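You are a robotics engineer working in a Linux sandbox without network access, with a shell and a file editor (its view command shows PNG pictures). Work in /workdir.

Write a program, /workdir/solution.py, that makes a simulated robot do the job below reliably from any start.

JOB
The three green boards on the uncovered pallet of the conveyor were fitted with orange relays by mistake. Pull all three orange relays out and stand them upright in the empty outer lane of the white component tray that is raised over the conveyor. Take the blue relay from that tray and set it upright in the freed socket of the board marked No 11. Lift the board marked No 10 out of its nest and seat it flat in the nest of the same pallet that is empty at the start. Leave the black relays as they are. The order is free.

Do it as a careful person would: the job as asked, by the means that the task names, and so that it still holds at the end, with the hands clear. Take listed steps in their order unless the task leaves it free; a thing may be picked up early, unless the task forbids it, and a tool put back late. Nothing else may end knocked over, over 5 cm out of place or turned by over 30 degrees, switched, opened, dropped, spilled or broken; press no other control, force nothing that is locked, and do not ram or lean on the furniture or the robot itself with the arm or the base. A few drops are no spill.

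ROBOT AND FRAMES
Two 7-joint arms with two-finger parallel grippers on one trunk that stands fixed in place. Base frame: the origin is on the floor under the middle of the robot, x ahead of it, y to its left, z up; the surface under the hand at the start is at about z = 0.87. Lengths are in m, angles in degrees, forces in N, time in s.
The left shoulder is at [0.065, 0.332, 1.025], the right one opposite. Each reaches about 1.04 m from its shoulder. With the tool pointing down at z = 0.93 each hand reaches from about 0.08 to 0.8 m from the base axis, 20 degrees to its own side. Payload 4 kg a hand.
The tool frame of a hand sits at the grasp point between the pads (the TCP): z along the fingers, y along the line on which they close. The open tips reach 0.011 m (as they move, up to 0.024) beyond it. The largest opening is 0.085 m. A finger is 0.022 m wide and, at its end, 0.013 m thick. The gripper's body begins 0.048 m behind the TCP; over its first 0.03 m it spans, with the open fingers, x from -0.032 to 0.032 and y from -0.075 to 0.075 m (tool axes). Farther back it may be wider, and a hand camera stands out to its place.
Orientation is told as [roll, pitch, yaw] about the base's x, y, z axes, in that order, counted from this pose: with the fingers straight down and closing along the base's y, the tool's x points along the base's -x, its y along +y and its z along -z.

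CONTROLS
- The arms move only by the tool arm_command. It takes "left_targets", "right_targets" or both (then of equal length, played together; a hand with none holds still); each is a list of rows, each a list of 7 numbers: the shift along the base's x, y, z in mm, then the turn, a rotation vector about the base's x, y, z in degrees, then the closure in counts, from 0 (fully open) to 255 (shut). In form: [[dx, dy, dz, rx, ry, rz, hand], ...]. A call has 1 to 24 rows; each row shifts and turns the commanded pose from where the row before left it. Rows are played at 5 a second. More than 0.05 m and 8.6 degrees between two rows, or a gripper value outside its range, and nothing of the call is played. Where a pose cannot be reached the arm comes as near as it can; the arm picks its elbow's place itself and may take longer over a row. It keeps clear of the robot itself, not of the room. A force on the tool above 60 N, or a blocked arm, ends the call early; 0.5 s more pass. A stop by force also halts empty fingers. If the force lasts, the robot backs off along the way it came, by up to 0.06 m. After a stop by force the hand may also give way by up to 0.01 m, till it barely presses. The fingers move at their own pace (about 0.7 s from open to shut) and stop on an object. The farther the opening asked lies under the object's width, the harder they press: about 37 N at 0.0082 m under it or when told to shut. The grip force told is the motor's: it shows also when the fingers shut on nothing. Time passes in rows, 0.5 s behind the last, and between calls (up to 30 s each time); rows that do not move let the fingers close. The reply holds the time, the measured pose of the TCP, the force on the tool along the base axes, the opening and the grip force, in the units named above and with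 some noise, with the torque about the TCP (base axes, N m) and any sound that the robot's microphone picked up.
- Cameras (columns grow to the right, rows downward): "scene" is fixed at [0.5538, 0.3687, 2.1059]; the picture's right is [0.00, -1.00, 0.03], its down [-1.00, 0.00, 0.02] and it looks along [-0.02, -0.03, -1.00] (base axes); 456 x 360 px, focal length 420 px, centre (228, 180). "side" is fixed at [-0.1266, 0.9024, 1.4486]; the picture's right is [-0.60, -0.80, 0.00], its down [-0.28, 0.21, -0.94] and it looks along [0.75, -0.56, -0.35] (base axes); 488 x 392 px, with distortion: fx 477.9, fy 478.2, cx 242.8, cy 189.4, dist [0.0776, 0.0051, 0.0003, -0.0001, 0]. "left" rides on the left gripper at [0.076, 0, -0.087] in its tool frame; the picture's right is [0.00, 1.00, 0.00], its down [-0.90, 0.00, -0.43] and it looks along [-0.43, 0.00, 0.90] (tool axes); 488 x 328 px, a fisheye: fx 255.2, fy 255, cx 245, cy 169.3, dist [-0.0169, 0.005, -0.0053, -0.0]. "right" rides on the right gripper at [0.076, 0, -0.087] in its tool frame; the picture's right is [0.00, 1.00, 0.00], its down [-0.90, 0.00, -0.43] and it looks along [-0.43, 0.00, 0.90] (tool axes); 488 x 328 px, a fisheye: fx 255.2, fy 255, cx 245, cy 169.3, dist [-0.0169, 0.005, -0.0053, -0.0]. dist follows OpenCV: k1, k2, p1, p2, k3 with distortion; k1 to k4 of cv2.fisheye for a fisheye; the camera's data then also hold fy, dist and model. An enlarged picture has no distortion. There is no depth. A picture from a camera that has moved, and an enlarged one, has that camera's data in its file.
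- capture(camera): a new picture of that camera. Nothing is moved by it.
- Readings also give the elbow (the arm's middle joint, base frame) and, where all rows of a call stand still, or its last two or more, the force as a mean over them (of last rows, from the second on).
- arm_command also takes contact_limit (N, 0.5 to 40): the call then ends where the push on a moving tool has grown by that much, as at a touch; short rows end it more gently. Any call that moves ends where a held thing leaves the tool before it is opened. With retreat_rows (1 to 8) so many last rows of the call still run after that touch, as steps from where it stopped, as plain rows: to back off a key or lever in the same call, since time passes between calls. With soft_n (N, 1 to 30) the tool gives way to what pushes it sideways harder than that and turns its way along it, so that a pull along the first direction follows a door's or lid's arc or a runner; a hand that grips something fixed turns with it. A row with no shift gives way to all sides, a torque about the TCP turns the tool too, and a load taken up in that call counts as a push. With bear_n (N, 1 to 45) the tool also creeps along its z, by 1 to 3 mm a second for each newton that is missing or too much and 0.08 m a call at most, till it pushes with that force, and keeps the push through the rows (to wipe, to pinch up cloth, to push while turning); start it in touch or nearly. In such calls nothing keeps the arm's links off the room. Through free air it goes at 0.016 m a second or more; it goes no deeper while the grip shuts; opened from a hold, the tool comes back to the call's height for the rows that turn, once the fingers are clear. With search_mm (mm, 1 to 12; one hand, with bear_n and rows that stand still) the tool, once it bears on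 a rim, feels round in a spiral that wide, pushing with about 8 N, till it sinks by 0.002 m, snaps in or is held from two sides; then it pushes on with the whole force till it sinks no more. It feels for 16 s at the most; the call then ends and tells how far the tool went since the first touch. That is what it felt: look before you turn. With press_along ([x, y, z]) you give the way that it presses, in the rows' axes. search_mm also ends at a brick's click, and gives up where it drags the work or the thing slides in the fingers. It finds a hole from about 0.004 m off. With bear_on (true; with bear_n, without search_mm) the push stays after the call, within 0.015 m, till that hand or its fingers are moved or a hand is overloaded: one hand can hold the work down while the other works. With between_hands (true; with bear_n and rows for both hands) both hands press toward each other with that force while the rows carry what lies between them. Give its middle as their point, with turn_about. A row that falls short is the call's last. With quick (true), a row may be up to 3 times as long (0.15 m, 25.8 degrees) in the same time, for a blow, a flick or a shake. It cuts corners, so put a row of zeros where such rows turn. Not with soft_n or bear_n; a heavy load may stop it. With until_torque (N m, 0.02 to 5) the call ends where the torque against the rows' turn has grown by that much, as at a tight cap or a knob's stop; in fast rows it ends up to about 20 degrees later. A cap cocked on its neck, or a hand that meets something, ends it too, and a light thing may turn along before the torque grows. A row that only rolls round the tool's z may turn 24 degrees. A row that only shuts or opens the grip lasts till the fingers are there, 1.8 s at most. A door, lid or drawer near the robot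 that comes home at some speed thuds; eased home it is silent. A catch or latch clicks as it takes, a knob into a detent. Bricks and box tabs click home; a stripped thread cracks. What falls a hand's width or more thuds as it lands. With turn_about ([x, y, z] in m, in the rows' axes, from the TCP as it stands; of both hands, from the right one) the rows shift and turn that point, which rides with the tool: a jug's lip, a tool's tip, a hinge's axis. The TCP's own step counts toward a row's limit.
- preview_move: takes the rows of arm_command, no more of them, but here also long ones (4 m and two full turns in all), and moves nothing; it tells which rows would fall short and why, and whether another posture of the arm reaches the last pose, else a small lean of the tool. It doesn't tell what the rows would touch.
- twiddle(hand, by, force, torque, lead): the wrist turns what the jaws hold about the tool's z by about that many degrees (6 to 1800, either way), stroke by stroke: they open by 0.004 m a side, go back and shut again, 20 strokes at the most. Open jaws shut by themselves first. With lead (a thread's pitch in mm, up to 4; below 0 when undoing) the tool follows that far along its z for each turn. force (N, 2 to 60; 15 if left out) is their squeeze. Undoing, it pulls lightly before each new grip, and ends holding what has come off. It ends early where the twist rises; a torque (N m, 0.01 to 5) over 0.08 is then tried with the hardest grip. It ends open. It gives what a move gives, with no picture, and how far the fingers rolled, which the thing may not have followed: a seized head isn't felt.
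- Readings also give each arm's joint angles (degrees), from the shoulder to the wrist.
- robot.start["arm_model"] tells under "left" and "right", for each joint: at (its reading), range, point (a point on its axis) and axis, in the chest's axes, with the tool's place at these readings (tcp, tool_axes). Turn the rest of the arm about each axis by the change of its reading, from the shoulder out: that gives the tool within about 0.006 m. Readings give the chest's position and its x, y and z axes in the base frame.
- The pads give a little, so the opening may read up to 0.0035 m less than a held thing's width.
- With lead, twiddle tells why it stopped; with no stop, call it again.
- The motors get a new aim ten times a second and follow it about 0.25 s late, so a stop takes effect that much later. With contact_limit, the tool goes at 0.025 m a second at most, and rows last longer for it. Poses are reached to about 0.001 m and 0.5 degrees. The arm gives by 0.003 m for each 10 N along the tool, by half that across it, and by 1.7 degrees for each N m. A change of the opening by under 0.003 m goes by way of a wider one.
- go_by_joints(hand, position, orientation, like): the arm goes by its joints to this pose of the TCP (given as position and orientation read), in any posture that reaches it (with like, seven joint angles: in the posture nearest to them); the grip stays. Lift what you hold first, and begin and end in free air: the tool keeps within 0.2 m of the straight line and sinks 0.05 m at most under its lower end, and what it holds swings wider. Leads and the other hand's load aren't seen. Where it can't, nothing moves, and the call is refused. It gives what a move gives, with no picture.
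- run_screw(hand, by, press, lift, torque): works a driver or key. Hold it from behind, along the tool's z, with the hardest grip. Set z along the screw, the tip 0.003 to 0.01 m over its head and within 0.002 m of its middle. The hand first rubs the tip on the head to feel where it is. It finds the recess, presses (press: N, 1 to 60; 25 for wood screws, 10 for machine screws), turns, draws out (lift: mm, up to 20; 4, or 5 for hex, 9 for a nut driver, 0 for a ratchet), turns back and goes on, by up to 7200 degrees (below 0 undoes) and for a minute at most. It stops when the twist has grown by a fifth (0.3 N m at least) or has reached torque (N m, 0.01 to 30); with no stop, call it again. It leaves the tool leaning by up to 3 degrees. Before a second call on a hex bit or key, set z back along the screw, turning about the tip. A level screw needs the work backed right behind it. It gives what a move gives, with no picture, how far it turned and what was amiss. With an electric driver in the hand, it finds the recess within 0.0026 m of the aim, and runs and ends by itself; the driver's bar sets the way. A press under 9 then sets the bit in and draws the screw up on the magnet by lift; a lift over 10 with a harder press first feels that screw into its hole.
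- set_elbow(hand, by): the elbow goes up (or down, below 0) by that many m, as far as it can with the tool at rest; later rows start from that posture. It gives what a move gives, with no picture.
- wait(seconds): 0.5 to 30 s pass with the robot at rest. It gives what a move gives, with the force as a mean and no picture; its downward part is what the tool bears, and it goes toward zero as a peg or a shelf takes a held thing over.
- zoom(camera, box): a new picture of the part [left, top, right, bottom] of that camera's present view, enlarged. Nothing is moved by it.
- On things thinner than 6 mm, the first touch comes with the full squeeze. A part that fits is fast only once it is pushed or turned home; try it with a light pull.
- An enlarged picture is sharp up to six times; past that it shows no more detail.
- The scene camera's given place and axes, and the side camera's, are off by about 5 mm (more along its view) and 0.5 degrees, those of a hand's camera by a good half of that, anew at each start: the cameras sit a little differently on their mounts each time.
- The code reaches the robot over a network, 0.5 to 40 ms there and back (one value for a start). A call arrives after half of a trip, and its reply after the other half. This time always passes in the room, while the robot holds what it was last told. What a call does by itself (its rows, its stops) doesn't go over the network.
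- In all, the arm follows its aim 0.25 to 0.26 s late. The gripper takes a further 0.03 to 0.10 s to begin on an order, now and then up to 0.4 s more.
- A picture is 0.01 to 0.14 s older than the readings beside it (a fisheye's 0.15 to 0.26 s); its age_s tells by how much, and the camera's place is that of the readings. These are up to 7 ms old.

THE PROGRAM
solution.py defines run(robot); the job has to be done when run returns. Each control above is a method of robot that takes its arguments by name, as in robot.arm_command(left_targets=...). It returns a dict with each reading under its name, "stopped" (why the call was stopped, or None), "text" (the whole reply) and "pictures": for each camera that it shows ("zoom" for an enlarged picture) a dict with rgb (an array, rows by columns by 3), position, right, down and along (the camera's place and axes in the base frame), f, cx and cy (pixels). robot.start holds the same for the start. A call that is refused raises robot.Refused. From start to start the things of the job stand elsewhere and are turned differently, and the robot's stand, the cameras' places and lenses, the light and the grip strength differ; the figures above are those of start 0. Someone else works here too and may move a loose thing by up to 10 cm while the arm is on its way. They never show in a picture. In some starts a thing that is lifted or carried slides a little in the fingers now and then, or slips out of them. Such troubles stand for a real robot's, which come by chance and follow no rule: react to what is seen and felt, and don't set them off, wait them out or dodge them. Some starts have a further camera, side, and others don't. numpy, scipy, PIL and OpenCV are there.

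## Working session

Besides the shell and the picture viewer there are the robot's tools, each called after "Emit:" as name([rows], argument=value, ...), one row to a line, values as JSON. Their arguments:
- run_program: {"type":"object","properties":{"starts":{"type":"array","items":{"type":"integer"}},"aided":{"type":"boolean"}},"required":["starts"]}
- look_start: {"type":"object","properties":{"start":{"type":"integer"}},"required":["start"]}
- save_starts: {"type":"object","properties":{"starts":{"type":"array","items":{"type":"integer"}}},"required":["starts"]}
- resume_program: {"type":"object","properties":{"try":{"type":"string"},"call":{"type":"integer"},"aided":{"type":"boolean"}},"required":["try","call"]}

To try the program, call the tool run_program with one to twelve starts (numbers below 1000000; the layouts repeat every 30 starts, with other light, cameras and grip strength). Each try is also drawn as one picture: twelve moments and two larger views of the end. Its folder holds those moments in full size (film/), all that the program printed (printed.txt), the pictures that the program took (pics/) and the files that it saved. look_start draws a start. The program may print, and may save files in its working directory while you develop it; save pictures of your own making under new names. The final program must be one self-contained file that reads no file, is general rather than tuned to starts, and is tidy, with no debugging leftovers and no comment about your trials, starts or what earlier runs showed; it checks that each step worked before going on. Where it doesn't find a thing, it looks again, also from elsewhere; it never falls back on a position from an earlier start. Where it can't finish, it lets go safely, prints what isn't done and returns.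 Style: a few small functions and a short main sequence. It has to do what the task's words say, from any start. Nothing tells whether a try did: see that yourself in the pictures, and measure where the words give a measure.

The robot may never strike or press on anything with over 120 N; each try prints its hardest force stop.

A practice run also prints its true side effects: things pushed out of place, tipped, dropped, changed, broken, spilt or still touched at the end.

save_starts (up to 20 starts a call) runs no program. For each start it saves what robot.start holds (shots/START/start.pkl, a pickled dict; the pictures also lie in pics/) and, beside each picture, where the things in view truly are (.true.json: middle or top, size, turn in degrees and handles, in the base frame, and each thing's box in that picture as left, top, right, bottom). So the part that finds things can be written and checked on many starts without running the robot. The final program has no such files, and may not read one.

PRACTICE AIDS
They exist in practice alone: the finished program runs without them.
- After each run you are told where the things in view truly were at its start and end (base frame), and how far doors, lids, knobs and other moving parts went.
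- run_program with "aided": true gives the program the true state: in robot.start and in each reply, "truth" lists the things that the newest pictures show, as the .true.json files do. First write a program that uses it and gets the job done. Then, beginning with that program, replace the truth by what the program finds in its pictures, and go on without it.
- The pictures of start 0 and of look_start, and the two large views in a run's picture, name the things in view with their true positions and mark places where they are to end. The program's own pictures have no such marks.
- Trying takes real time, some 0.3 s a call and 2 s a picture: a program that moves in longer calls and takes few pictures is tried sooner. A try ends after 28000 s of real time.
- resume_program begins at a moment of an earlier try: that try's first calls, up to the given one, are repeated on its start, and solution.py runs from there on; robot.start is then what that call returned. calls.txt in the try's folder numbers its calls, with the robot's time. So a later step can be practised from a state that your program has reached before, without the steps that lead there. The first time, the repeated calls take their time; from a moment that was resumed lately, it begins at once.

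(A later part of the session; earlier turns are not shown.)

View /workdir/v/a.png

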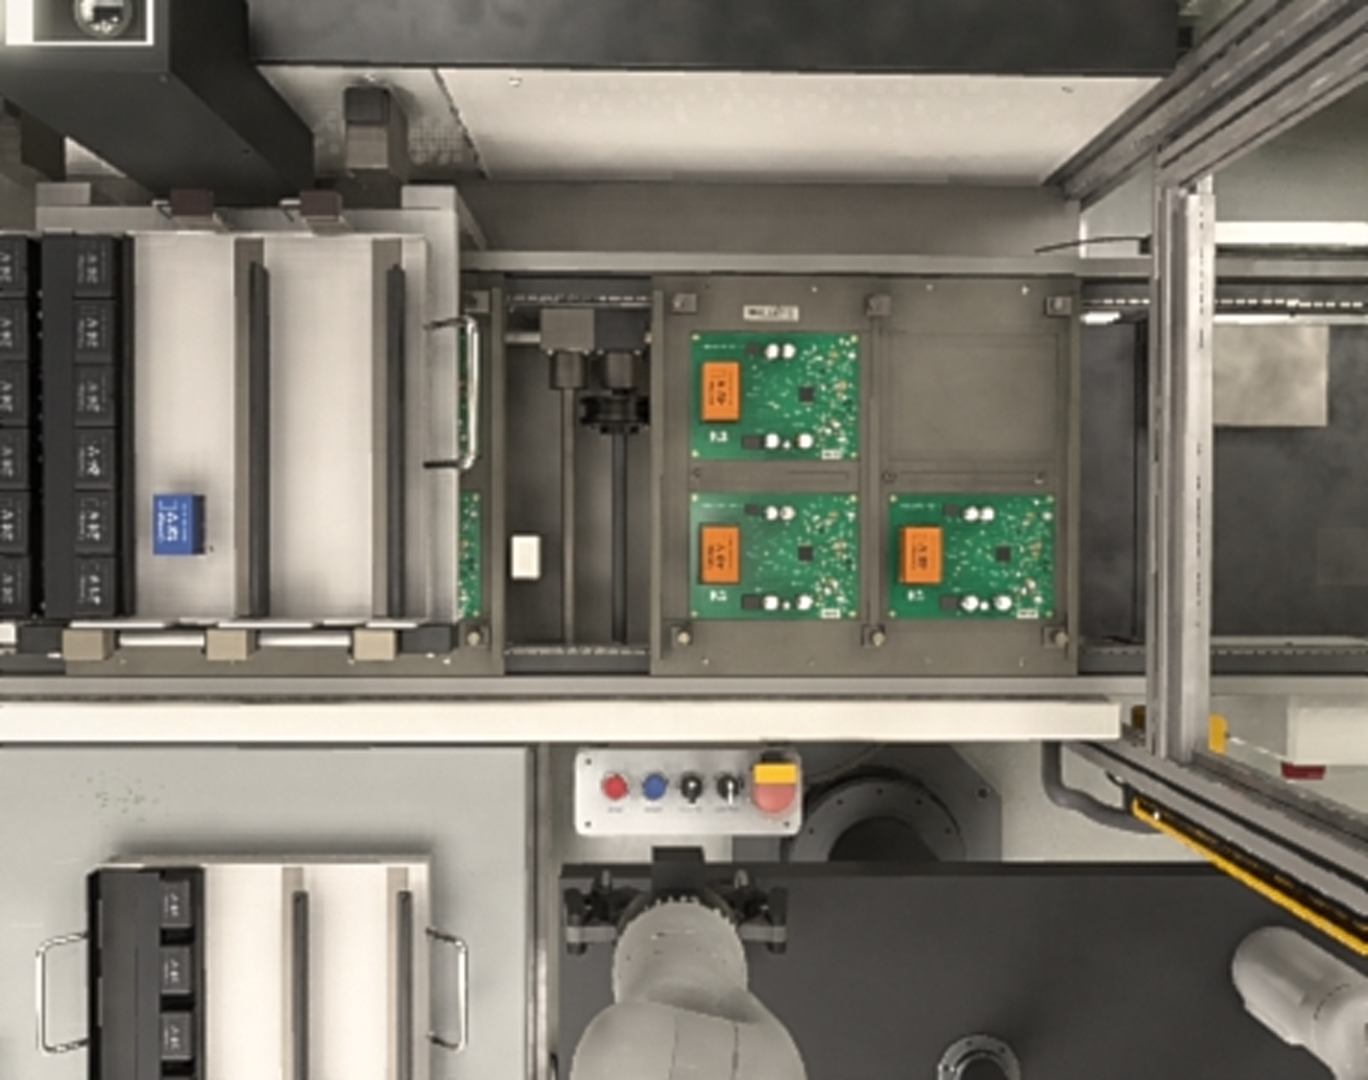

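View /workdir/v/b.png

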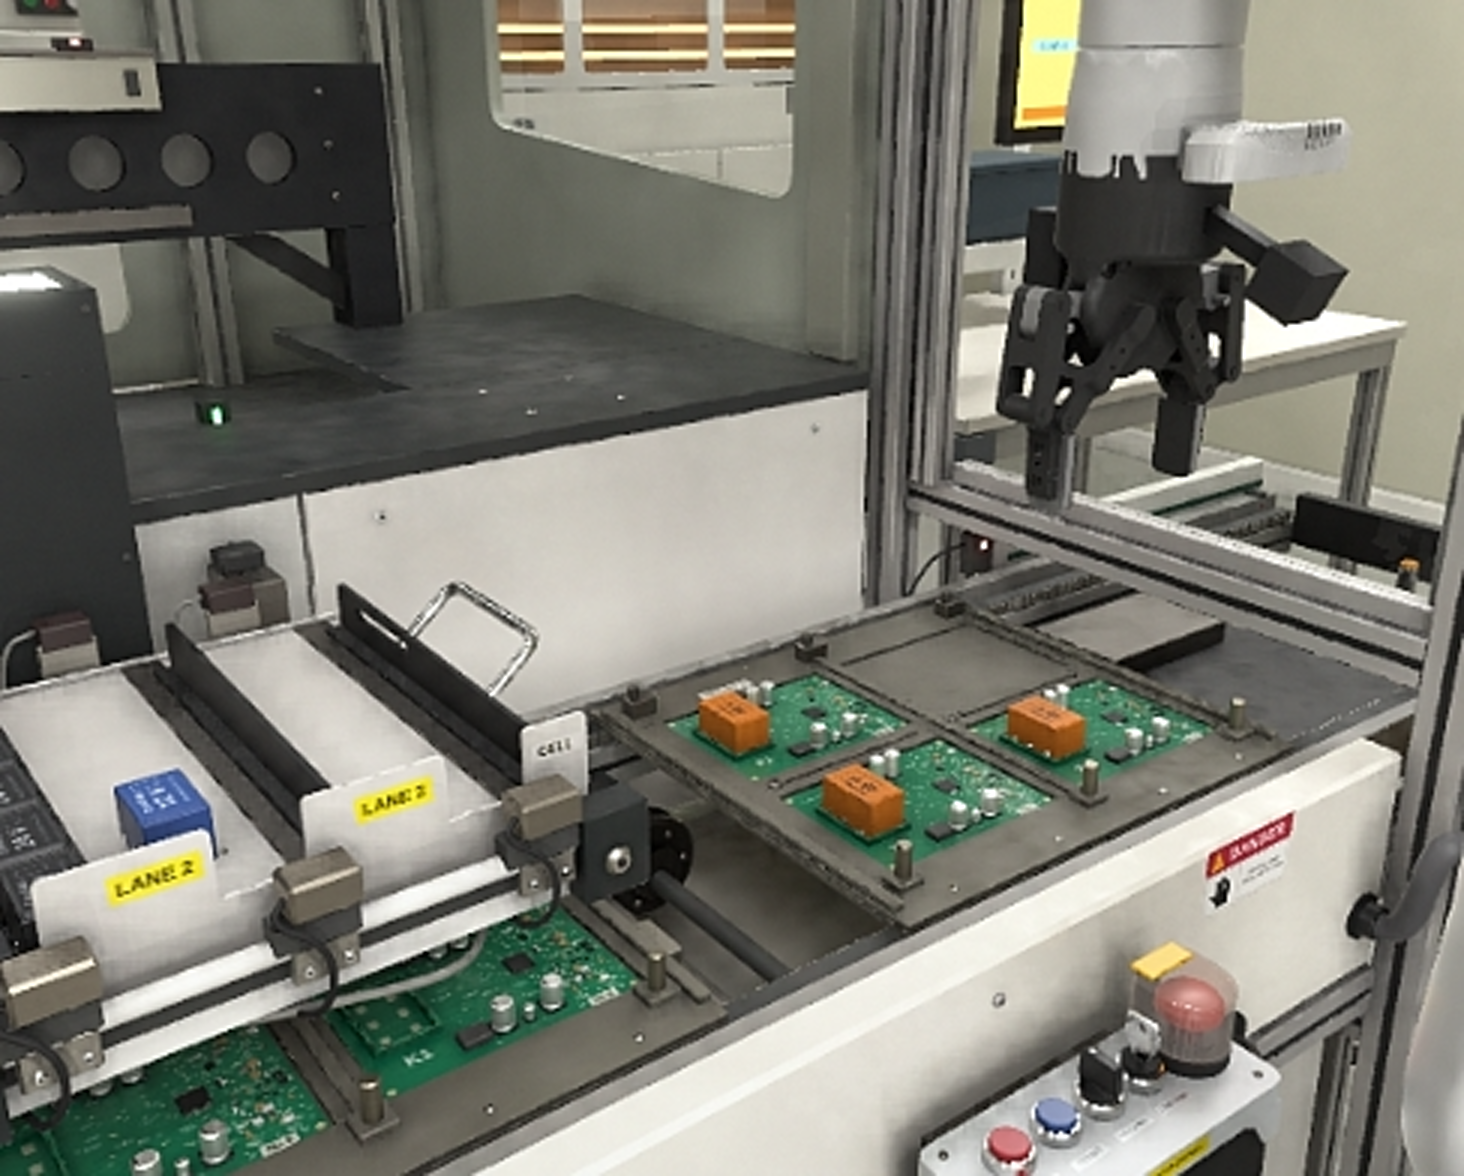

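View /workdir/v/scenes0.png

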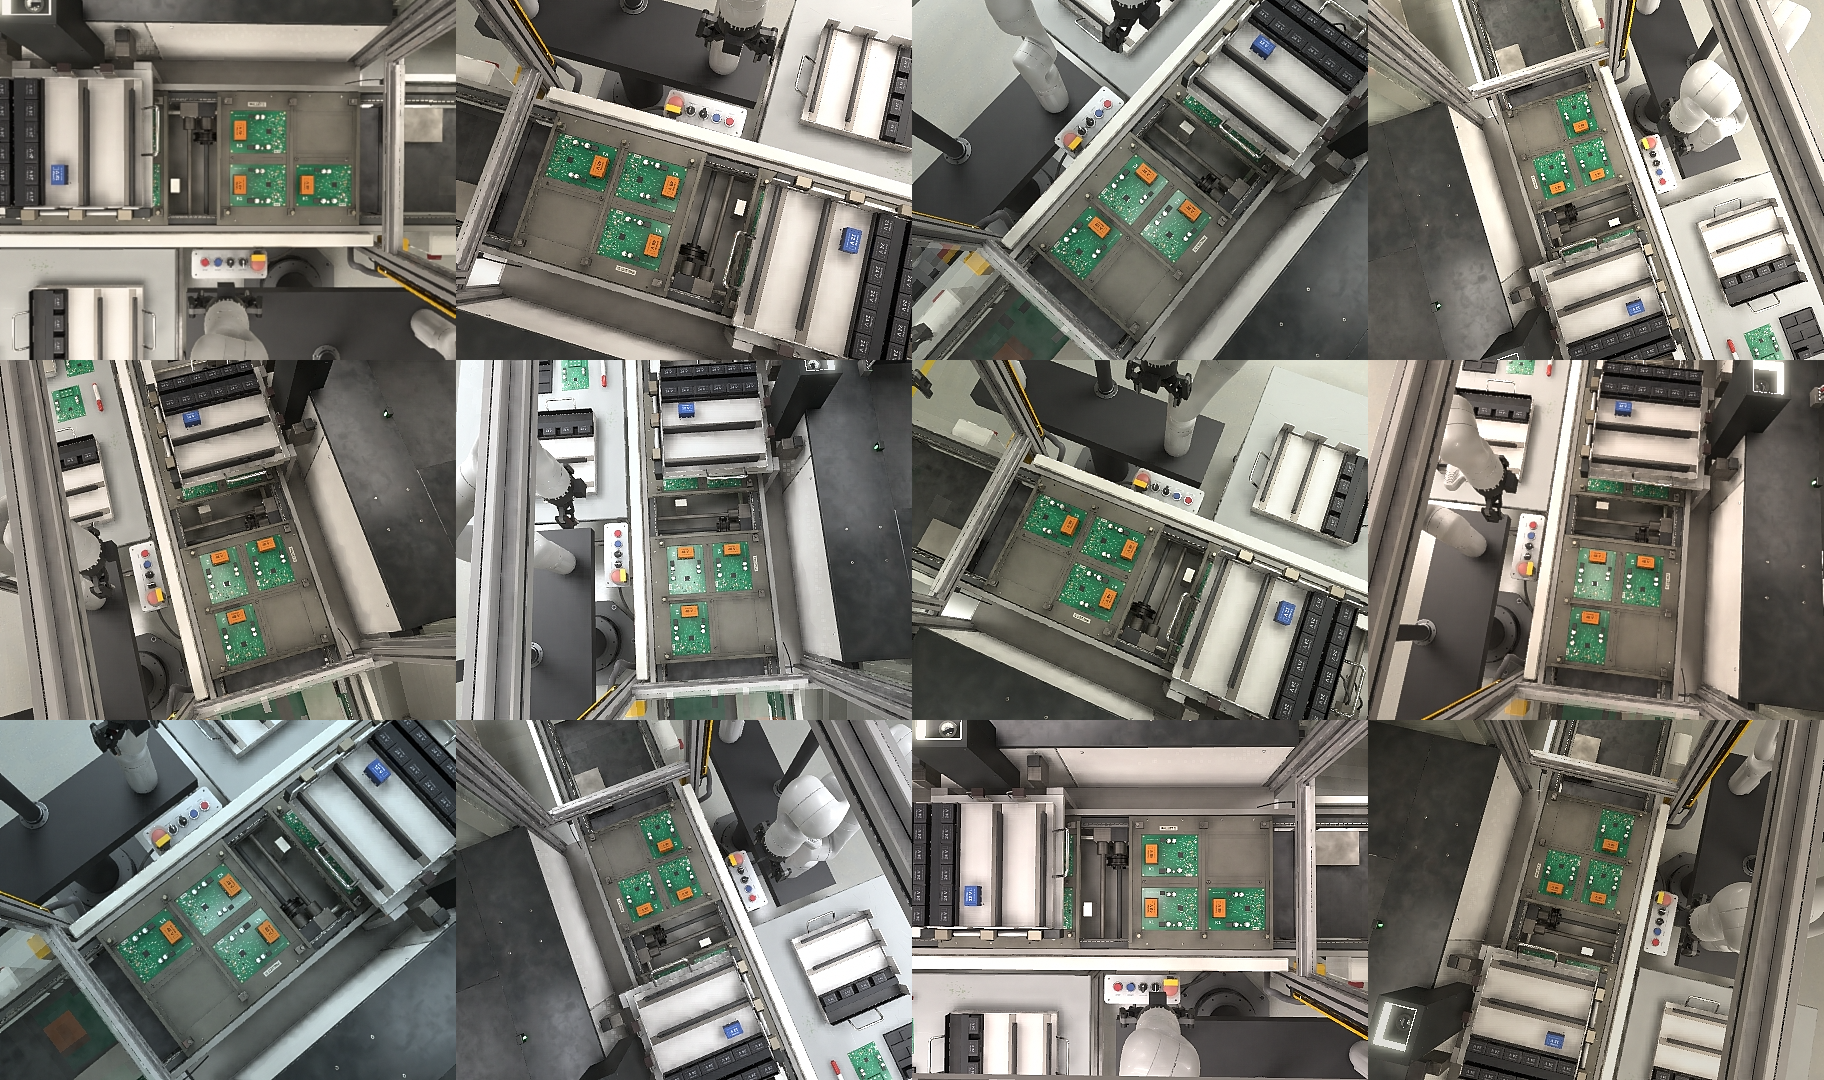

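```bash
cd /workdir; python3 -c "
import cv2,numpy as np
ims=[cv2.imread(f'shots/{s}/pics/000_side.png') for s in range(30)]
print(set(i.shape for i in ims))
for k in range(3):
    sub=[cv2.resize(i,(488,392)) for i in ims[k*12:k*12+12]]
    while len(sub)<12: sub.append(np.zeros_like(sub[0]))
    cv2.imwrite(f'v/sides{k}.png',np.vstack([np.hstack(sub[r*4:r*4+4]) for r in range(3)]))
"
```

```text
{(392, 488, 3)}
```

View /workdir/v/sides0.png

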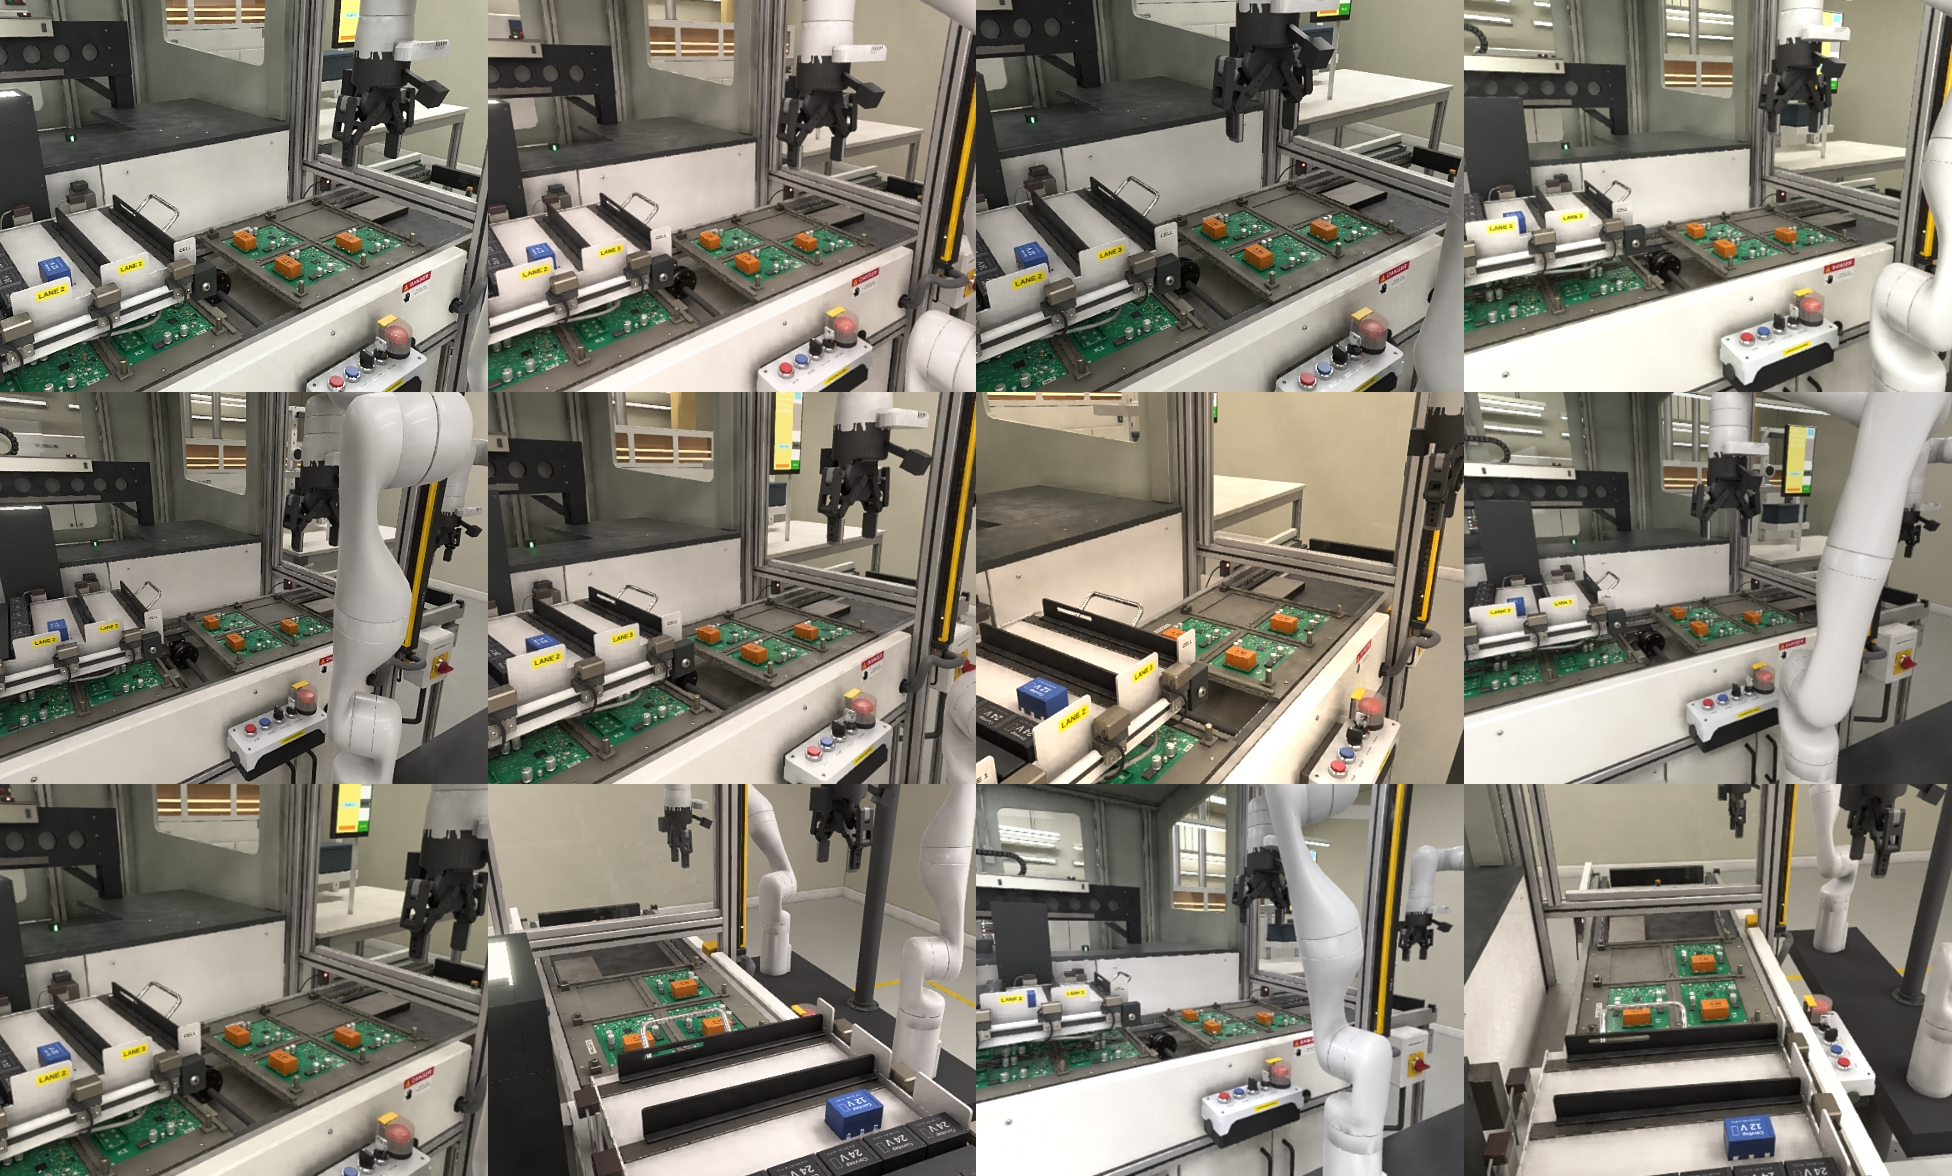

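```bash
cd /workdir; cat > solution.py <<'EOF'
import numpy as np, pickle
from scipy.spatial.transform import Rotation as Rot

class Arm:
    def __init__(s, robot):
        s.r = robot; s.last = robot.start
        s.p = np.array(robot.start['left_position']); s.R = Rot.from_euler('xyz', robot.start['left_orientation'], degrees=True); s.g = 0
    def move(s, p=None, R=None, g=None, step=0.04, **kw):
        p = s.p if p is None else np.array(p, float); R = s.R if R is None else R
        if g is not None: s.g = g
        d = p - s.p; rv = (R * s.R.inv()).as_rotvec(degrees=True)
        n = max(1, int(np.ceil(max(np.linalg.norm(d) / step, np.linalg.norm(rv) / 8))))
        rows = [[*(d / n * 1000), *(rv / n), s.g]] * n
        for i in range(0, n, 24):
            s.last = s.r.arm_command(left_targets=[list(map(float, r)) for r in rows[i:i+24]], **kw)
        s.p, s.R = p, R
        print(s.last['text'].replace('\n', ' | ')[:600], list(s.last.get('pictures', {})))
        return s.last

def run(robot):
    a = Arm(robot)
    out = []
    def cap(c):
        r = robot.capture(camera=c); out.append(r); return r
    def zoom(c, b):
        r = robot.zoom(camera=c, box=b); out.append(r); print(r['text'], {k: {q: (w.shape if q=='rgb' else w) for q, w in v.items()} for k, v in r['pictures'].items()}); return r
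    zoom('scene', [225, 105, 301, 165])
    zoom('scene', [225, 155, 301, 215])
    zoom('scene', [290, 155, 366, 215])
    zoom('scene', [290, 105, 366, 165])
    a.move([0.5, 0.2, 1.2])
    a.move([0.53, 0.17, 1.1])
    cap('left')
    a.move([0.50, 0.248, 1.02])
    cap('left')
    zoom('left', [100, 30, 390, 225])
    a.move([0.50, 0.061, 1.02])
    cap('left')
    zoom('left', [100, 30, 390, 225])
    a.move([0.65, 0.061, 1.02])
    cap('left')
    zoom('left', [100, 30, 390, 225])
    a.move([0.65, 0.248, 1.02])
    cap('left')
    zoom('left', [100, 30, 390, 225])
    a.move([0.6, 0.3, 1.22])
    a.move([0.6, 0.635, 1.22])
    cap('left')
    zoom('left', [100, 30, 390, 225])
    cap('side')
    a.move([0.54, 0.747, 1.16])
    cap('left')
    zoom('left', [100, 80, 390, 275])
    cap('side')
    a.move([0.54, 0.747, 1.25])
    pickle.dump(out, open('out.pkl', 'wb'))
EOF
```

```text
(no output)
```

Emit:
run_program(starts=[0], aided=true)

```text
start 0: the program ran to its end; ended at 18 s after 29 calls; force stops 0; side effects: none; picture: runs/003_start0/film.png
truly, at the start (base frame, m): relay middle [0.524, 0.3, 0.948], turned -90.0 degrees; third lane of the cell component tray top [0.631, 0.635, 1.064], turned -90.0 degrees; relay middle [0.674, 0.3, 0.948], turned -90.0 degrees; relay middle [0.524, 0.113, 0.948], turned -90.0 degrees; relay middle [0.551, 0.747, 1.079], turned -90.0 degrees; relay socket of board No 11 top [0.674, 0.3, 0.933], turned -90.0 degrees; circuit board middle [0.522, 0.061, 0.941], turned -90.0 degrees; back right nest of pallet 3 top [0.672, 0.061, 0.931], turned -90.0 degrees; main switch middle [0.295, -0.335, 0.79], turned to 90.0 degrees (shut 0.0, open 90.0); emergency stop cover middle [0.291,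 0.244, 0.903], turned to -0.0 degrees (shut 0.0, open 135.0); conveyor direction switch middle [0.292, 0.323, 0.885], turned to 0.0 degrees (shut -45.0, open 45.0); conveyor emergency stop middle [0.292, 0.244, 0.897], slid to 0.0 (shut 0.0, open 0.007); conveyor key switch middle [0.292, 0.287, 0.885], turned to 0.0 degrees (shut 0.0, open 90.0); conveyor start button middle [0.292, 0.36, 0.875], slid to -0.0 (shut 0.0, open 0.004); conveyor stop button middle [0.292, 0.398, 0.875], slid to -0.0 (shut 0.0, open 0.004); circuit board middle [0.522, 0.248, 0.941], turned -90.0 degrees
truly, at the end (base frame, m): relay middle [0.524, 0.3, 0.948], turned -90.0 degrees; third lane of the cell component tray top [0.631, 0.635, 1.064], turned -90.0 degrees; relay middle [0.674, 0.3, 0.948], turned -90.0 degrees; relay middle [0.524, 0.113, 0.948], turned -90.0 degrees; relay middle [0.551, 0.747, 1.079], turned -90.0 degrees; relay socket of board No 11 top [0.674, 0.3, 0.933], turned -90.0 degrees; circuit board middle [0.522, 0.061, 0.941], turned -90.0 degrees; back right nest of pallet 3 top [0.672, 0.061, 0.931], turned -90.0 degrees; circuit board middle [0.522, 0.602, 0.941], turned -90.0 degrees; cell component tray middle [0.631, 0.727, 1.071], turned -90.0 degrees; circuit board middle [0.672, 0.602, 0.941], turned -90.0 degrees; relay middle [0.552, 0.81, 1.079], turned -90.0 degrees; board pallet middle [0.598, 0.703, 0.945], turned -90.0 degrees; relay middle [0.501, 0.81, 1.079], turned -91.0 degrees; relay middle [0.603, 0.81, 1.079], turned -90.0 degrees; main switch middle [0.295, -0.335, 0.79], turned to 90.0 degrees (shut 0.0, open 90.0)
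truly, parts that move: main switch turns from 0 (shut) to 90 (open) degrees: 90 at the start, 90 to 90 on the way, 90 at the end; emergency stop cover turns from 0 (shut) to 135 (open) degrees: -0 at the start, -0 to -0 on the way, -0 at the end; conveyor direction switch turns from -45 (shut) to 45 (open) degrees: 0 at the start, 0 to 0 on the way, 0 at the end; conveyor emergency stop slides from 0 (shut) to 7 (open) mm: 0 at the start, 0 to 0 on the way, 0 at the end; conveyor key switch turns from 0 (shut) to 90 (open) degrees: 0 at the start, 0 to 0 on the way, 0 at the end; conveyor start button slides from 0 (shut) to 4 (open) mm: -0 at the start, -0 to -0 on the way, -0 at the end; conveyor stop button slides from 0 (shut) to 4 (open) mm: -0 at the start, -0 to -0 on the way, -0 at the end
 | right_ft_force: [0.1, 0.4, -0.2] | right_moment: []
time: 14.9 | left_position: [0.6034, 0.3796, 1.1842] | left_orientation: [-0.2, -0.7, -0.1] | left_ft_force: [0.4, 0.1, -0.1] | left_moment: [-0.05, -0.03, 0.03] | left_gripper_width: 0.0851 | left_grasp_force: 0.1 | left_joint angles: [-14.7, 41.6, -42.7, 24.9, 30.6, 117.5, 175.8] | left_elbow: [0.3239, 0.4056, 1.3412] | left hand out of reach, approached as far as the arm can: row 3 (row 3: joint 6, 7 at its end (1 is at the shoulder); short by 0.025 m and 0.0 degrees) | right_position: [0.3741, -0.3354, 1.1291] | right_orientation: [0.0, 0.0, 0.0] | right_ft_force: [-0.8, 0.0, -0.1] | right []
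1.30 times; it has an f, cx and cy of its own {'zoom': {'position': array([0.5262, 0.3791, 1.271 ]), 'right': array([ 0.0026,  1.    , -0.0052]), 'down': array([ 0.8974, -0.    ,  0.441 ]), 'along': array([ 0.441 , -0.0059, -0.8974]), 'f': 331.2, 'cx': 243.8, 'cy': 319.3, 'age_s': 0.177, 'rgb': (488, 488, 3)}}
time: 16.5 | left_position: [0.5436, 0.4907, 1.1268] | left_orientation: [-0.1, -0.8, 0.0] | left_ft_force: [-0.3, -0.1, 0.5] | left_moment: [-0.02, 0.0, -0.01] | left_gripper_width: 0.0851 | left_grasp_force: 0.0 | left_joint angles: [-45.2, 38.9, -65.7, 54.2, 36.1, 103.3, 175.5] | left_elbow: [0.2356, 0.5206, 1.3551] | right_position: [0.3741, -0.3353, 1.1291] | right_orientation: [0.0, 0.0, 0.0] | right_ft_force: [0.0, -0.1, 0.1] | right_moment: [0.01, 0.0, -0.01] | right_gripper_width: 0.0854 | right_grasp_force: 0.0 | right_joint angles: [104.3, -27.7, 70.2, 92.8, 26.1, 96.5, 146.7] | rig []
1.38 times; it has an f, cx and cy of its own {'zoom': {'position': array([0.4665, 0.4899, 1.2134]), 'right': array([ 9.0e-04,  1.0e+00, -3.4e-03]), 'down': array([8.965e-01, 7.000e-04, 4.430e-01]), 'along': array([ 0.443 , -0.0035, -0.8965]), 'f': 352.2, 'cx': 243.8, 'cy': 228.2, 'age_s': 0.171, 'rgb': (488, 488, 3)}}
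time: 17.7 | left_position: [0.5427, 0.4888, 1.1869] | left_orientation: [-0.1, -0.9, -0.1] | left_ft_force: [0.0, 0.5, -0.6] | left_moment: [0.03, 0.0, 0.03] | left_gripper_width: 0.0851 | left_grasp_force: 0.0 | left_joint angles: [-39.9, 41.8, -76.2, 39.2, 47.4, 117.6, 175.7] | left_elbow: [0.265, 0.516, 1.3423] | left hand out of reach, approached as far as the arm can: row 3 (row 3: joint 6, 7 at its end (1 is at the shoulder); short by 0.03 m and 0.0 degrees) | right_position: [0.374, -0.3356, 1.1291] | right_orientation: [0.0, -0.1, 0.0] | right_ft_force: [-0.4, 1.0, 0.8] | right_moment []
```

```bash
cd /workdir; ls runs/003_start0 runs/003_start0/pics; cut -c1-520 runs/003_start0/printed.txt; cat runs/003_start0/calls.txt | cut -c1-200
```

```text
runs/003_start0:
calls.txt
film
film.png
out.pkl
pics
printed.txt
solution.py

runs/003_start0/pics:
000_left.json
000_left.png
000_right.json
000_right.png
000_scene.json
000_scene.png
000_side.json
000_side.png
001_zoom.json
001_zoom.png
002_zoom.json
002_zoom.png
003_zoom.json
003_zoom.png
004_zoom.json
004_zoom.png
008_left.json
008_left.png
010_left.json
010_left.png
011_zoom.json
011_zoom.png
013_left.json
013_left.png
014_zoom.json
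014_zoom.png
016_left.json
016_left.png
017_zoom.json
017_zoom.png
020_left.json
020_left.png
021_zoom.json
021_zoom.png
024_left.json
024_left.png
025_zoom.json
025_zoom.png
026_side.json
026_side.png
029_left.json
029_left.png
030_zoom.json
030_zoom.png
031_side.json
031_side.png
6.00 times; it has an f, cx and cy of its own {'zoom': {'position': array([0.5538, 0.3687, 2.1059]), 'right': array([ 0.    , -0.9995,  0.0324]), 'down': array([-9.998e-01,  6.000e-04,  1.820e-02]), 'along': array([-0.0183, -0.0324, -0.9993]), 'f': 2517.6, 'cx': 18.0, 'cy': 450.0, 'age_s': 0.066, 'rgb': (360, 456, 3)}}
6.00 times; it has an f, cx and cy of its own {'zoom': {'position': array([0.5538, 0.3687, 2.1059]), 'right': array([ 0.    , -0.9995,  0.0324]), 'down': array([-9.998e-01,  6.000e-04,  1.820e-02]), 'along': array([-0.0183, -0.0324, -0.9993]), 'f': 2517.6, 'cx': 18.0, 'cy': 150.0, 'age_s': 0.086, 'rgb': (360, 456, 3)}}
6.00 times; it has an f, cx and cy of its own {'zoom': {'position': array([0.5538, 0.3687, 2.1059]), 'right': array([ 0.    , -0.9995,  0.0324]), 'down': array([-9.998e-01,  6.000e-04,  1.820e-02]), 'along': array([-0.0183, -0.0324, -0.9993]), 'f': 2517.6, 'cx': -372.0, 'cy': 150.0, 'age_s': 0.106, 'rgb': (360, 456, 3)}}
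6.00 times; it has an f, cx and cy of its own {'zoom': {'position': array([0.5538, 0.3687, 2.1059]), 'right': array([ 0.    , -0.9995,  0.0324]), 'down': array([-9.998e-01,  6.000e-04,  1.820e-02]), 'along': array([-0.0183, -0.0324, -0.9993]), 'f': 2517.6, 'cx': -372.0, 'cy': 450.0, 'age_s': 0.07, 'rgb': (360, 456, 3)}}
time: 4.0 | left_position: [0.5017, 0.1996, 1.2007] | left_orientation: [-0.2, 0.1, -0.1] | left_ft_force: [0.4, -0.2, 0.4] | left_moment: [-0.01, 0.02, 0.0] | left_gripper_width: 0.0851 | left_grasp_force: 0.2 | left_joint angles: [31.4, 23.3, 29.5, 50.3, -12.0, 108.8, 172.3] | left_elbow: [0.2081, 0.2491, 1.4122] | right_position: [0.374, -0.3356, 1.1291] | right_orientation: [0.0, 0.0, 0.0] | right_ft_force: [0.2, -0.1, 0.3] | right_moment: [0.0, -0.01, 0.0] | right_gripper_width: 0.0854 | right_grasp_force: 0.0
time: 5.1 | left_position: [0.529, 0.1714, 1.0994] | left_orientation: [-0.1, 0.1, -0.1] | left_ft_force: [-0.5, 0.0, 0.0] | left_moment: [-0.03, -0.01, -0.04] | left_gripper_width: 0.0851 | left_grasp_force: 0.1 | left_joint angles: [33.4, 26.3, 26.5, 64.4, -11.5, 91.8, 170.4] | left_elbow: [0.2242, 0.2284, 1.4004] | right_position: [0.374, -0.3356, 1.1291] | right_orientation: [0.0, 0.0, 0.0] | right_ft_force: [-0.8, 0.1, -0.3] | right_moment: [-0.04, -0.01, 0.01] | right_gripper_width: 0.0854 | right_grasp_force
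time: 7.0 | left_position: [0.5013, 0.2486, 1.0198] | left_orientation: [-0.1, 0.1, -0.1] | left_ft_force: [0.1, 0.2, 0.7] | left_moment: [-0.01, 0.03, -0.03] | left_gripper_width: 0.0851 | left_grasp_force: 0.0 | left_joint angles: [21.6, 20.6, 16.4, 86.5, -6.1, 73.8, 175.6] | left_elbow: [0.1993, 0.282, 1.4175] | right_position: [0.374, -0.3356, 1.1291] | right_orientation: [0.0, -0.1, 0.0] | right_ft_force: [0.7, -0.8, 0.0] | right_moment: [-0.01, -0.02, 0.01] | right_gripper_width: 0.0854 | right_grasp_force: 0
1.30 times; it has an f, cx and cy of its own {'zoom': {'position': array([0.4252, 0.2482, 1.1075]), 'right': array([ 0.0027,  1.    , -0.0045]), 'down': array([ 9.032e-01, -5.000e-04,  4.292e-01]), 'along': array([ 0.4292, -0.0052, -0.9032]), 'f': 331.2, 'cx': 243.8, 'cy': 319.3, 'age_s': 0.175, 'rgb': (488, 488, 3)}}
time: 8.6 | left_position: [0.4992, 0.0613, 1.02] | left_orientation: [0.1, 0.0, -0.1] | left_ft_force: [0.6, -0.5, 0.2] | left_moment: [-0.05, 0.06, 0.0] | left_gripper_width: 0.0851 | left_grasp_force: 0.1 | left_joint angles: [38.5, 29.5, 12.3, 72.2, -6.1, 79.0, 153.5] | left_elbow: [0.2276, 0.205, 1.3905] | right_position: [0.3739, -0.3355, 1.1291] | right_orientation: [0.0, -0.1, 0.0] | right_ft_force: [-0.4, 0.2, 0.6] | right_moment: [-0.02, -0.04, 0.0] | right_gripper_width: 0.0854 | right_grasp_force: 0.0 |
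1.30 times; it has an f, cx and cy of its own {'zoom': {'position': array([0.4231, 0.0603, 1.1073]), 'right': array([ 0.002 ,  1.    , -0.0011]), 'down': array([ 0.9029, -0.0013,  0.4298]), 'along': array([ 0.4298, -0.0019, -0.9029]), 'f': 331.2, 'cx': 243.8, 'cy': 319.3, 'age_s': 0.169, 'rgb': (488, 488, 3)}}
time: 10.1 | left_position: [0.6509, 0.0606, 1.0214] | left_orientation: [-0.2, 0.2, -0.1] | left_ft_force: [0.6, 0.7, 0.4] | left_moment: [-0.02, 0.01, 0.0] | left_gripper_width: 0.0851 | left_grasp_force: 0.0 | left_joint angles: [26.3, 54.1, 10.1, 25.1, -8.6, 101.3, 158.0] | left_elbow: [0.3697, 0.1815, 1.2722] | right_position: [0.374, -0.3356, 1.1291] | right_orientation: [0.0, -0.1, 0.0] | right_ft_force: [1.1, 0.2, -0.7] | right_moment: [0.0, 0.02, 0.05] | right_gripper_width: 0.0854 | right_grasp_force: 0.0
1.30 times; it has an f, cx and cy of its own {'zoom': {'position': array([0.5751, 0.0599, 1.1092]), 'right': array([ 0.0021,  1.    , -0.0051]), 'down': array([9.042e-01, 3.000e-04, 4.272e-01]), 'along': array([ 0.4272, -0.0055, -0.9042]), 'f': 331.2, 'cx': 243.8, 'cy': 319.3, 'age_s': 0.189, 'rgb': (488, 488, 3)}}
time: 11.8 | left_position: [0.6506, 0.2497, 1.0207] | left_orientation: [-0.2, 0.0, -0.1] | left_ft_force: [0.7, -1.0, 0.1] | left_moment: [0.02, 0.03, 0.01] | left_gripper_width: 0.0851 | left_grasp_force: 0.1 | left_joint angles: [11.1, 41.9, 8.9, 49.5, -6.1, 88.9, 175.7] | left_elbow: [0.3376, 0.2809, 1.3386] | right_position: [0.374, -0.3354, 1.1291] | right_orientation: [0.0, 0.0, 0.0] | right_ft_force: [0.4, 0.4, 0.2] | right_moment: [-0.01, 0.04, 0.0] | right_gripper_width: 0.0854 | right_grasp_force: 0.0 |
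1.30 times; it has an f, cx and cy of its own {'zoom': {'position': array([0.5746, 0.2489, 1.1082]), 'right': array([ 0.0023,  1.    , -0.005 ]), 'down': array([9.029e-01, 1.000e-04, 4.299e-01]), 'along': array([ 0.4299, -0.0055, -0.9029]), 'f': 331.2, 'cx': 243.8, 'cy': 319.3, 'age_s': 0.186, 'rgb': (488, 488, 3)}}
time: 13.6 | left_position: [0.6071, 0.2935, 1.187] | left_orientation: [-0.2, -0.5, -0.1] | left_ft_force: [0.1, -0.8, 0.3] | left_moment: [0.03, -0.03, 0.0] | left_gripper_width: 0.0851 | left_grasp_force: 0.0 | left_joint angles: [2.8, 39.7, -3.6, 22.4, 2.4, 117.5, 175.7] | left_elbow: [0.3272, 0.3245, 1.3496] | left hand out of reach, approached as far as the arm can: row 6 (row 6: joint 6, 7 at its end (1 is at the shoulder); short by 0.035 m and 0.0 degrees) | right_position: [0.374, -0.3355, 1.1291] | right_
time: 14.9 | left_position: [0.6034, 0.3796, 1.1842] | left_orientation: [-0.2, -0.7, -0.1] | left_ft_force: [0.4, 0.1, -0.1] | left_moment: [-0.05, -0.03, 0.03] | left_gripper_width: 0.0851 | left_grasp_force: 0.1 | left_joint angles: [-14.7, 41.6, -42.7, 24.9, 30.6, 117.5, 175.8] | left_elbow: [0.3239, 0.4056, 1.3412] | left hand out of reach, approached as far as the arm can: row 3 (row 3: joint 6, 7 at its end (1 is at the shoulder); short by 0.025 m and 0.0 degrees) | right_position: [0.3741, -0.3354, 1.1291] 
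1.30 times; it has an f, cx and cy of its own {'zoom': {'position': array([0.5262, 0.3791, 1.271 ]), 'right': array([ 0.0026,  1.    , -0.0052]), 'down': array([ 0.8974, -0.    ,  0.441 ]), 'along': array([ 0.441 , -0.0059, -0.8974]), 'f': 331.2, 'cx': 243.8, 'cy': 319.3, 'age_s': 0.177, 'rgb': (488, 488, 3)}}
time: 16.5 | left_position: [0.5436, 0.4907, 1.1268] | left_orientation: [-0.1, -0.8, 0.0] | left_ft_force: [-0.3, -0.1, 0.5] | left_moment: [-0.02, 0.0, -0.01] | left_gripper_width: 0.0851 | left_grasp_force: 0.0 | left_joint angles: [-45.2, 38.9, -65.7, 54.2, 36.1, 103.3, 175.5] | left_elbow: [0.2356, 0.5206, 1.3551] | right_position: [0.3741, -0.3353, 1.1291] | right_orientation: [0.0, 0.0, 0.0] | right_ft_force: [0.0, -0.1, 0.1] | right_moment: [0.01, 0.0, -0.01] | right_gripper_width: 0.0854 | right_grasp_forc
1.38 times; it has an f, cx and cy of its own {'zoom': {'position': array([0.4665, 0.4899, 1.2134]), 'right': array([ 9.0e-04,  1.0e+00, -3.4e-03]), 'down': array([8.965e-01, 7.000e-04, 4.430e-01]), 'along': array([ 0.443 , -0.0035, -0.8965]), 'f': 352.2, 'cx': 243.8, 'cy': 228.2, 'age_s': 0.171, 'rgb': (488, 488, 3)}}
time: 17.7 | left_position: [0.5427, 0.4888, 1.1869] | left_orientation: [-0.1, -0.9, -0.1] | left_ft_force: [0.0, 0.5, -0.6] | left_moment: [0.03, 0.0, 0.03] | left_gripper_width: 0.0851 | left_grasp_force: 0.0 | left_joint angles: [-39.9, 41.8, -76.2, 39.2, 47.4, 117.6, 175.7] | left_elbow: [0.265, 0.516, 1.3423] | left hand out of reach, approached as far as the arm can: row 3 (row 3: joint 6, 7 at its end (1 is at the shoulder); short by 0.03 m and 0.0 degrees) | right_position: [0.374, -0.3356, 1.1291] | right
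1 0.1 s zoom
2 0.1 s zoom
3 0.1 s zoom
4 0.2 s zoom
5 4.0 s arm_command
6 5.1 s arm_command
7 5.1 s capture
8 7.0 s arm_command
9 7.0 s capture
10 7.0 s zoom
11 8.6 s arm_command
12 8.6 s capture
13 8.6 s zoom
14 10.1 s arm_command
15 10.1 s capture
16 10.1 s zoom
17 11.8 s arm_command
18 11.8 s capture
19 11.9 s zoom
20 13.6 s arm_command
21 14.9 s arm_command
22 14.9 s capture
23 14.9 s zoom
24 15.0 s capture
25 16.5 s arm_command
26 16.5 s capture
27 16.5 s zoom
28 16.5 s capture
29 17.7 s arm_command
```

```bash
cd /workdir; cat > mont.py <<'EOF'
import cv2, numpy as np, sys
def mont(files, out, cols=2, scale=1.0, label=True):
    ims=[cv2.imread(f) if isinstance(f,str) else f for f in files]
    ims=[cv2.resize(i,None,fx=scale,fy=scale,interpolation=cv2.INTER_CUBIC if scale>1 else cv2.INTER_AREA) for i in ims]
    h=max(i.shape[0] for i in ims); w=max(i.shape[1] for i in ims)
    rows=(len(ims)+cols-1)//cols
    M=np.zeros((rows*h,cols*w,3),np.uint8)
    for k,i in enumerate(ims):
        i=i.copy()
        if label and isinstance(files[k],str): cv2.putText(i,files[k].split('/')[-1][:-4],(3,12),0,0.4,(0,255,255),1)
        M[k//cols*h:k//cols*h+i.shape[0],k%cols*w:k%cols*w+i.shape[1]]=i
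    cv2.imwrite(out,M)
if __name__=='__main__':
    mont(sys.argv[4:],sys.argv[1],int(sys.argv[2]),float(sys.argv[3]))
EOF
P=runs/003_start0/pics; python3 mont.py v/a.png 2 1.6 $P/001_zoom.png $P/004_zoom.png $P/002_zoom.png $P/003_zoom.png;  python3 mont.py v/b.png 2 1.5 $P/010_left.png $P/013_left.png $P/011_zoom.png $P/014_zoom.png
```

```text
(no output)
```

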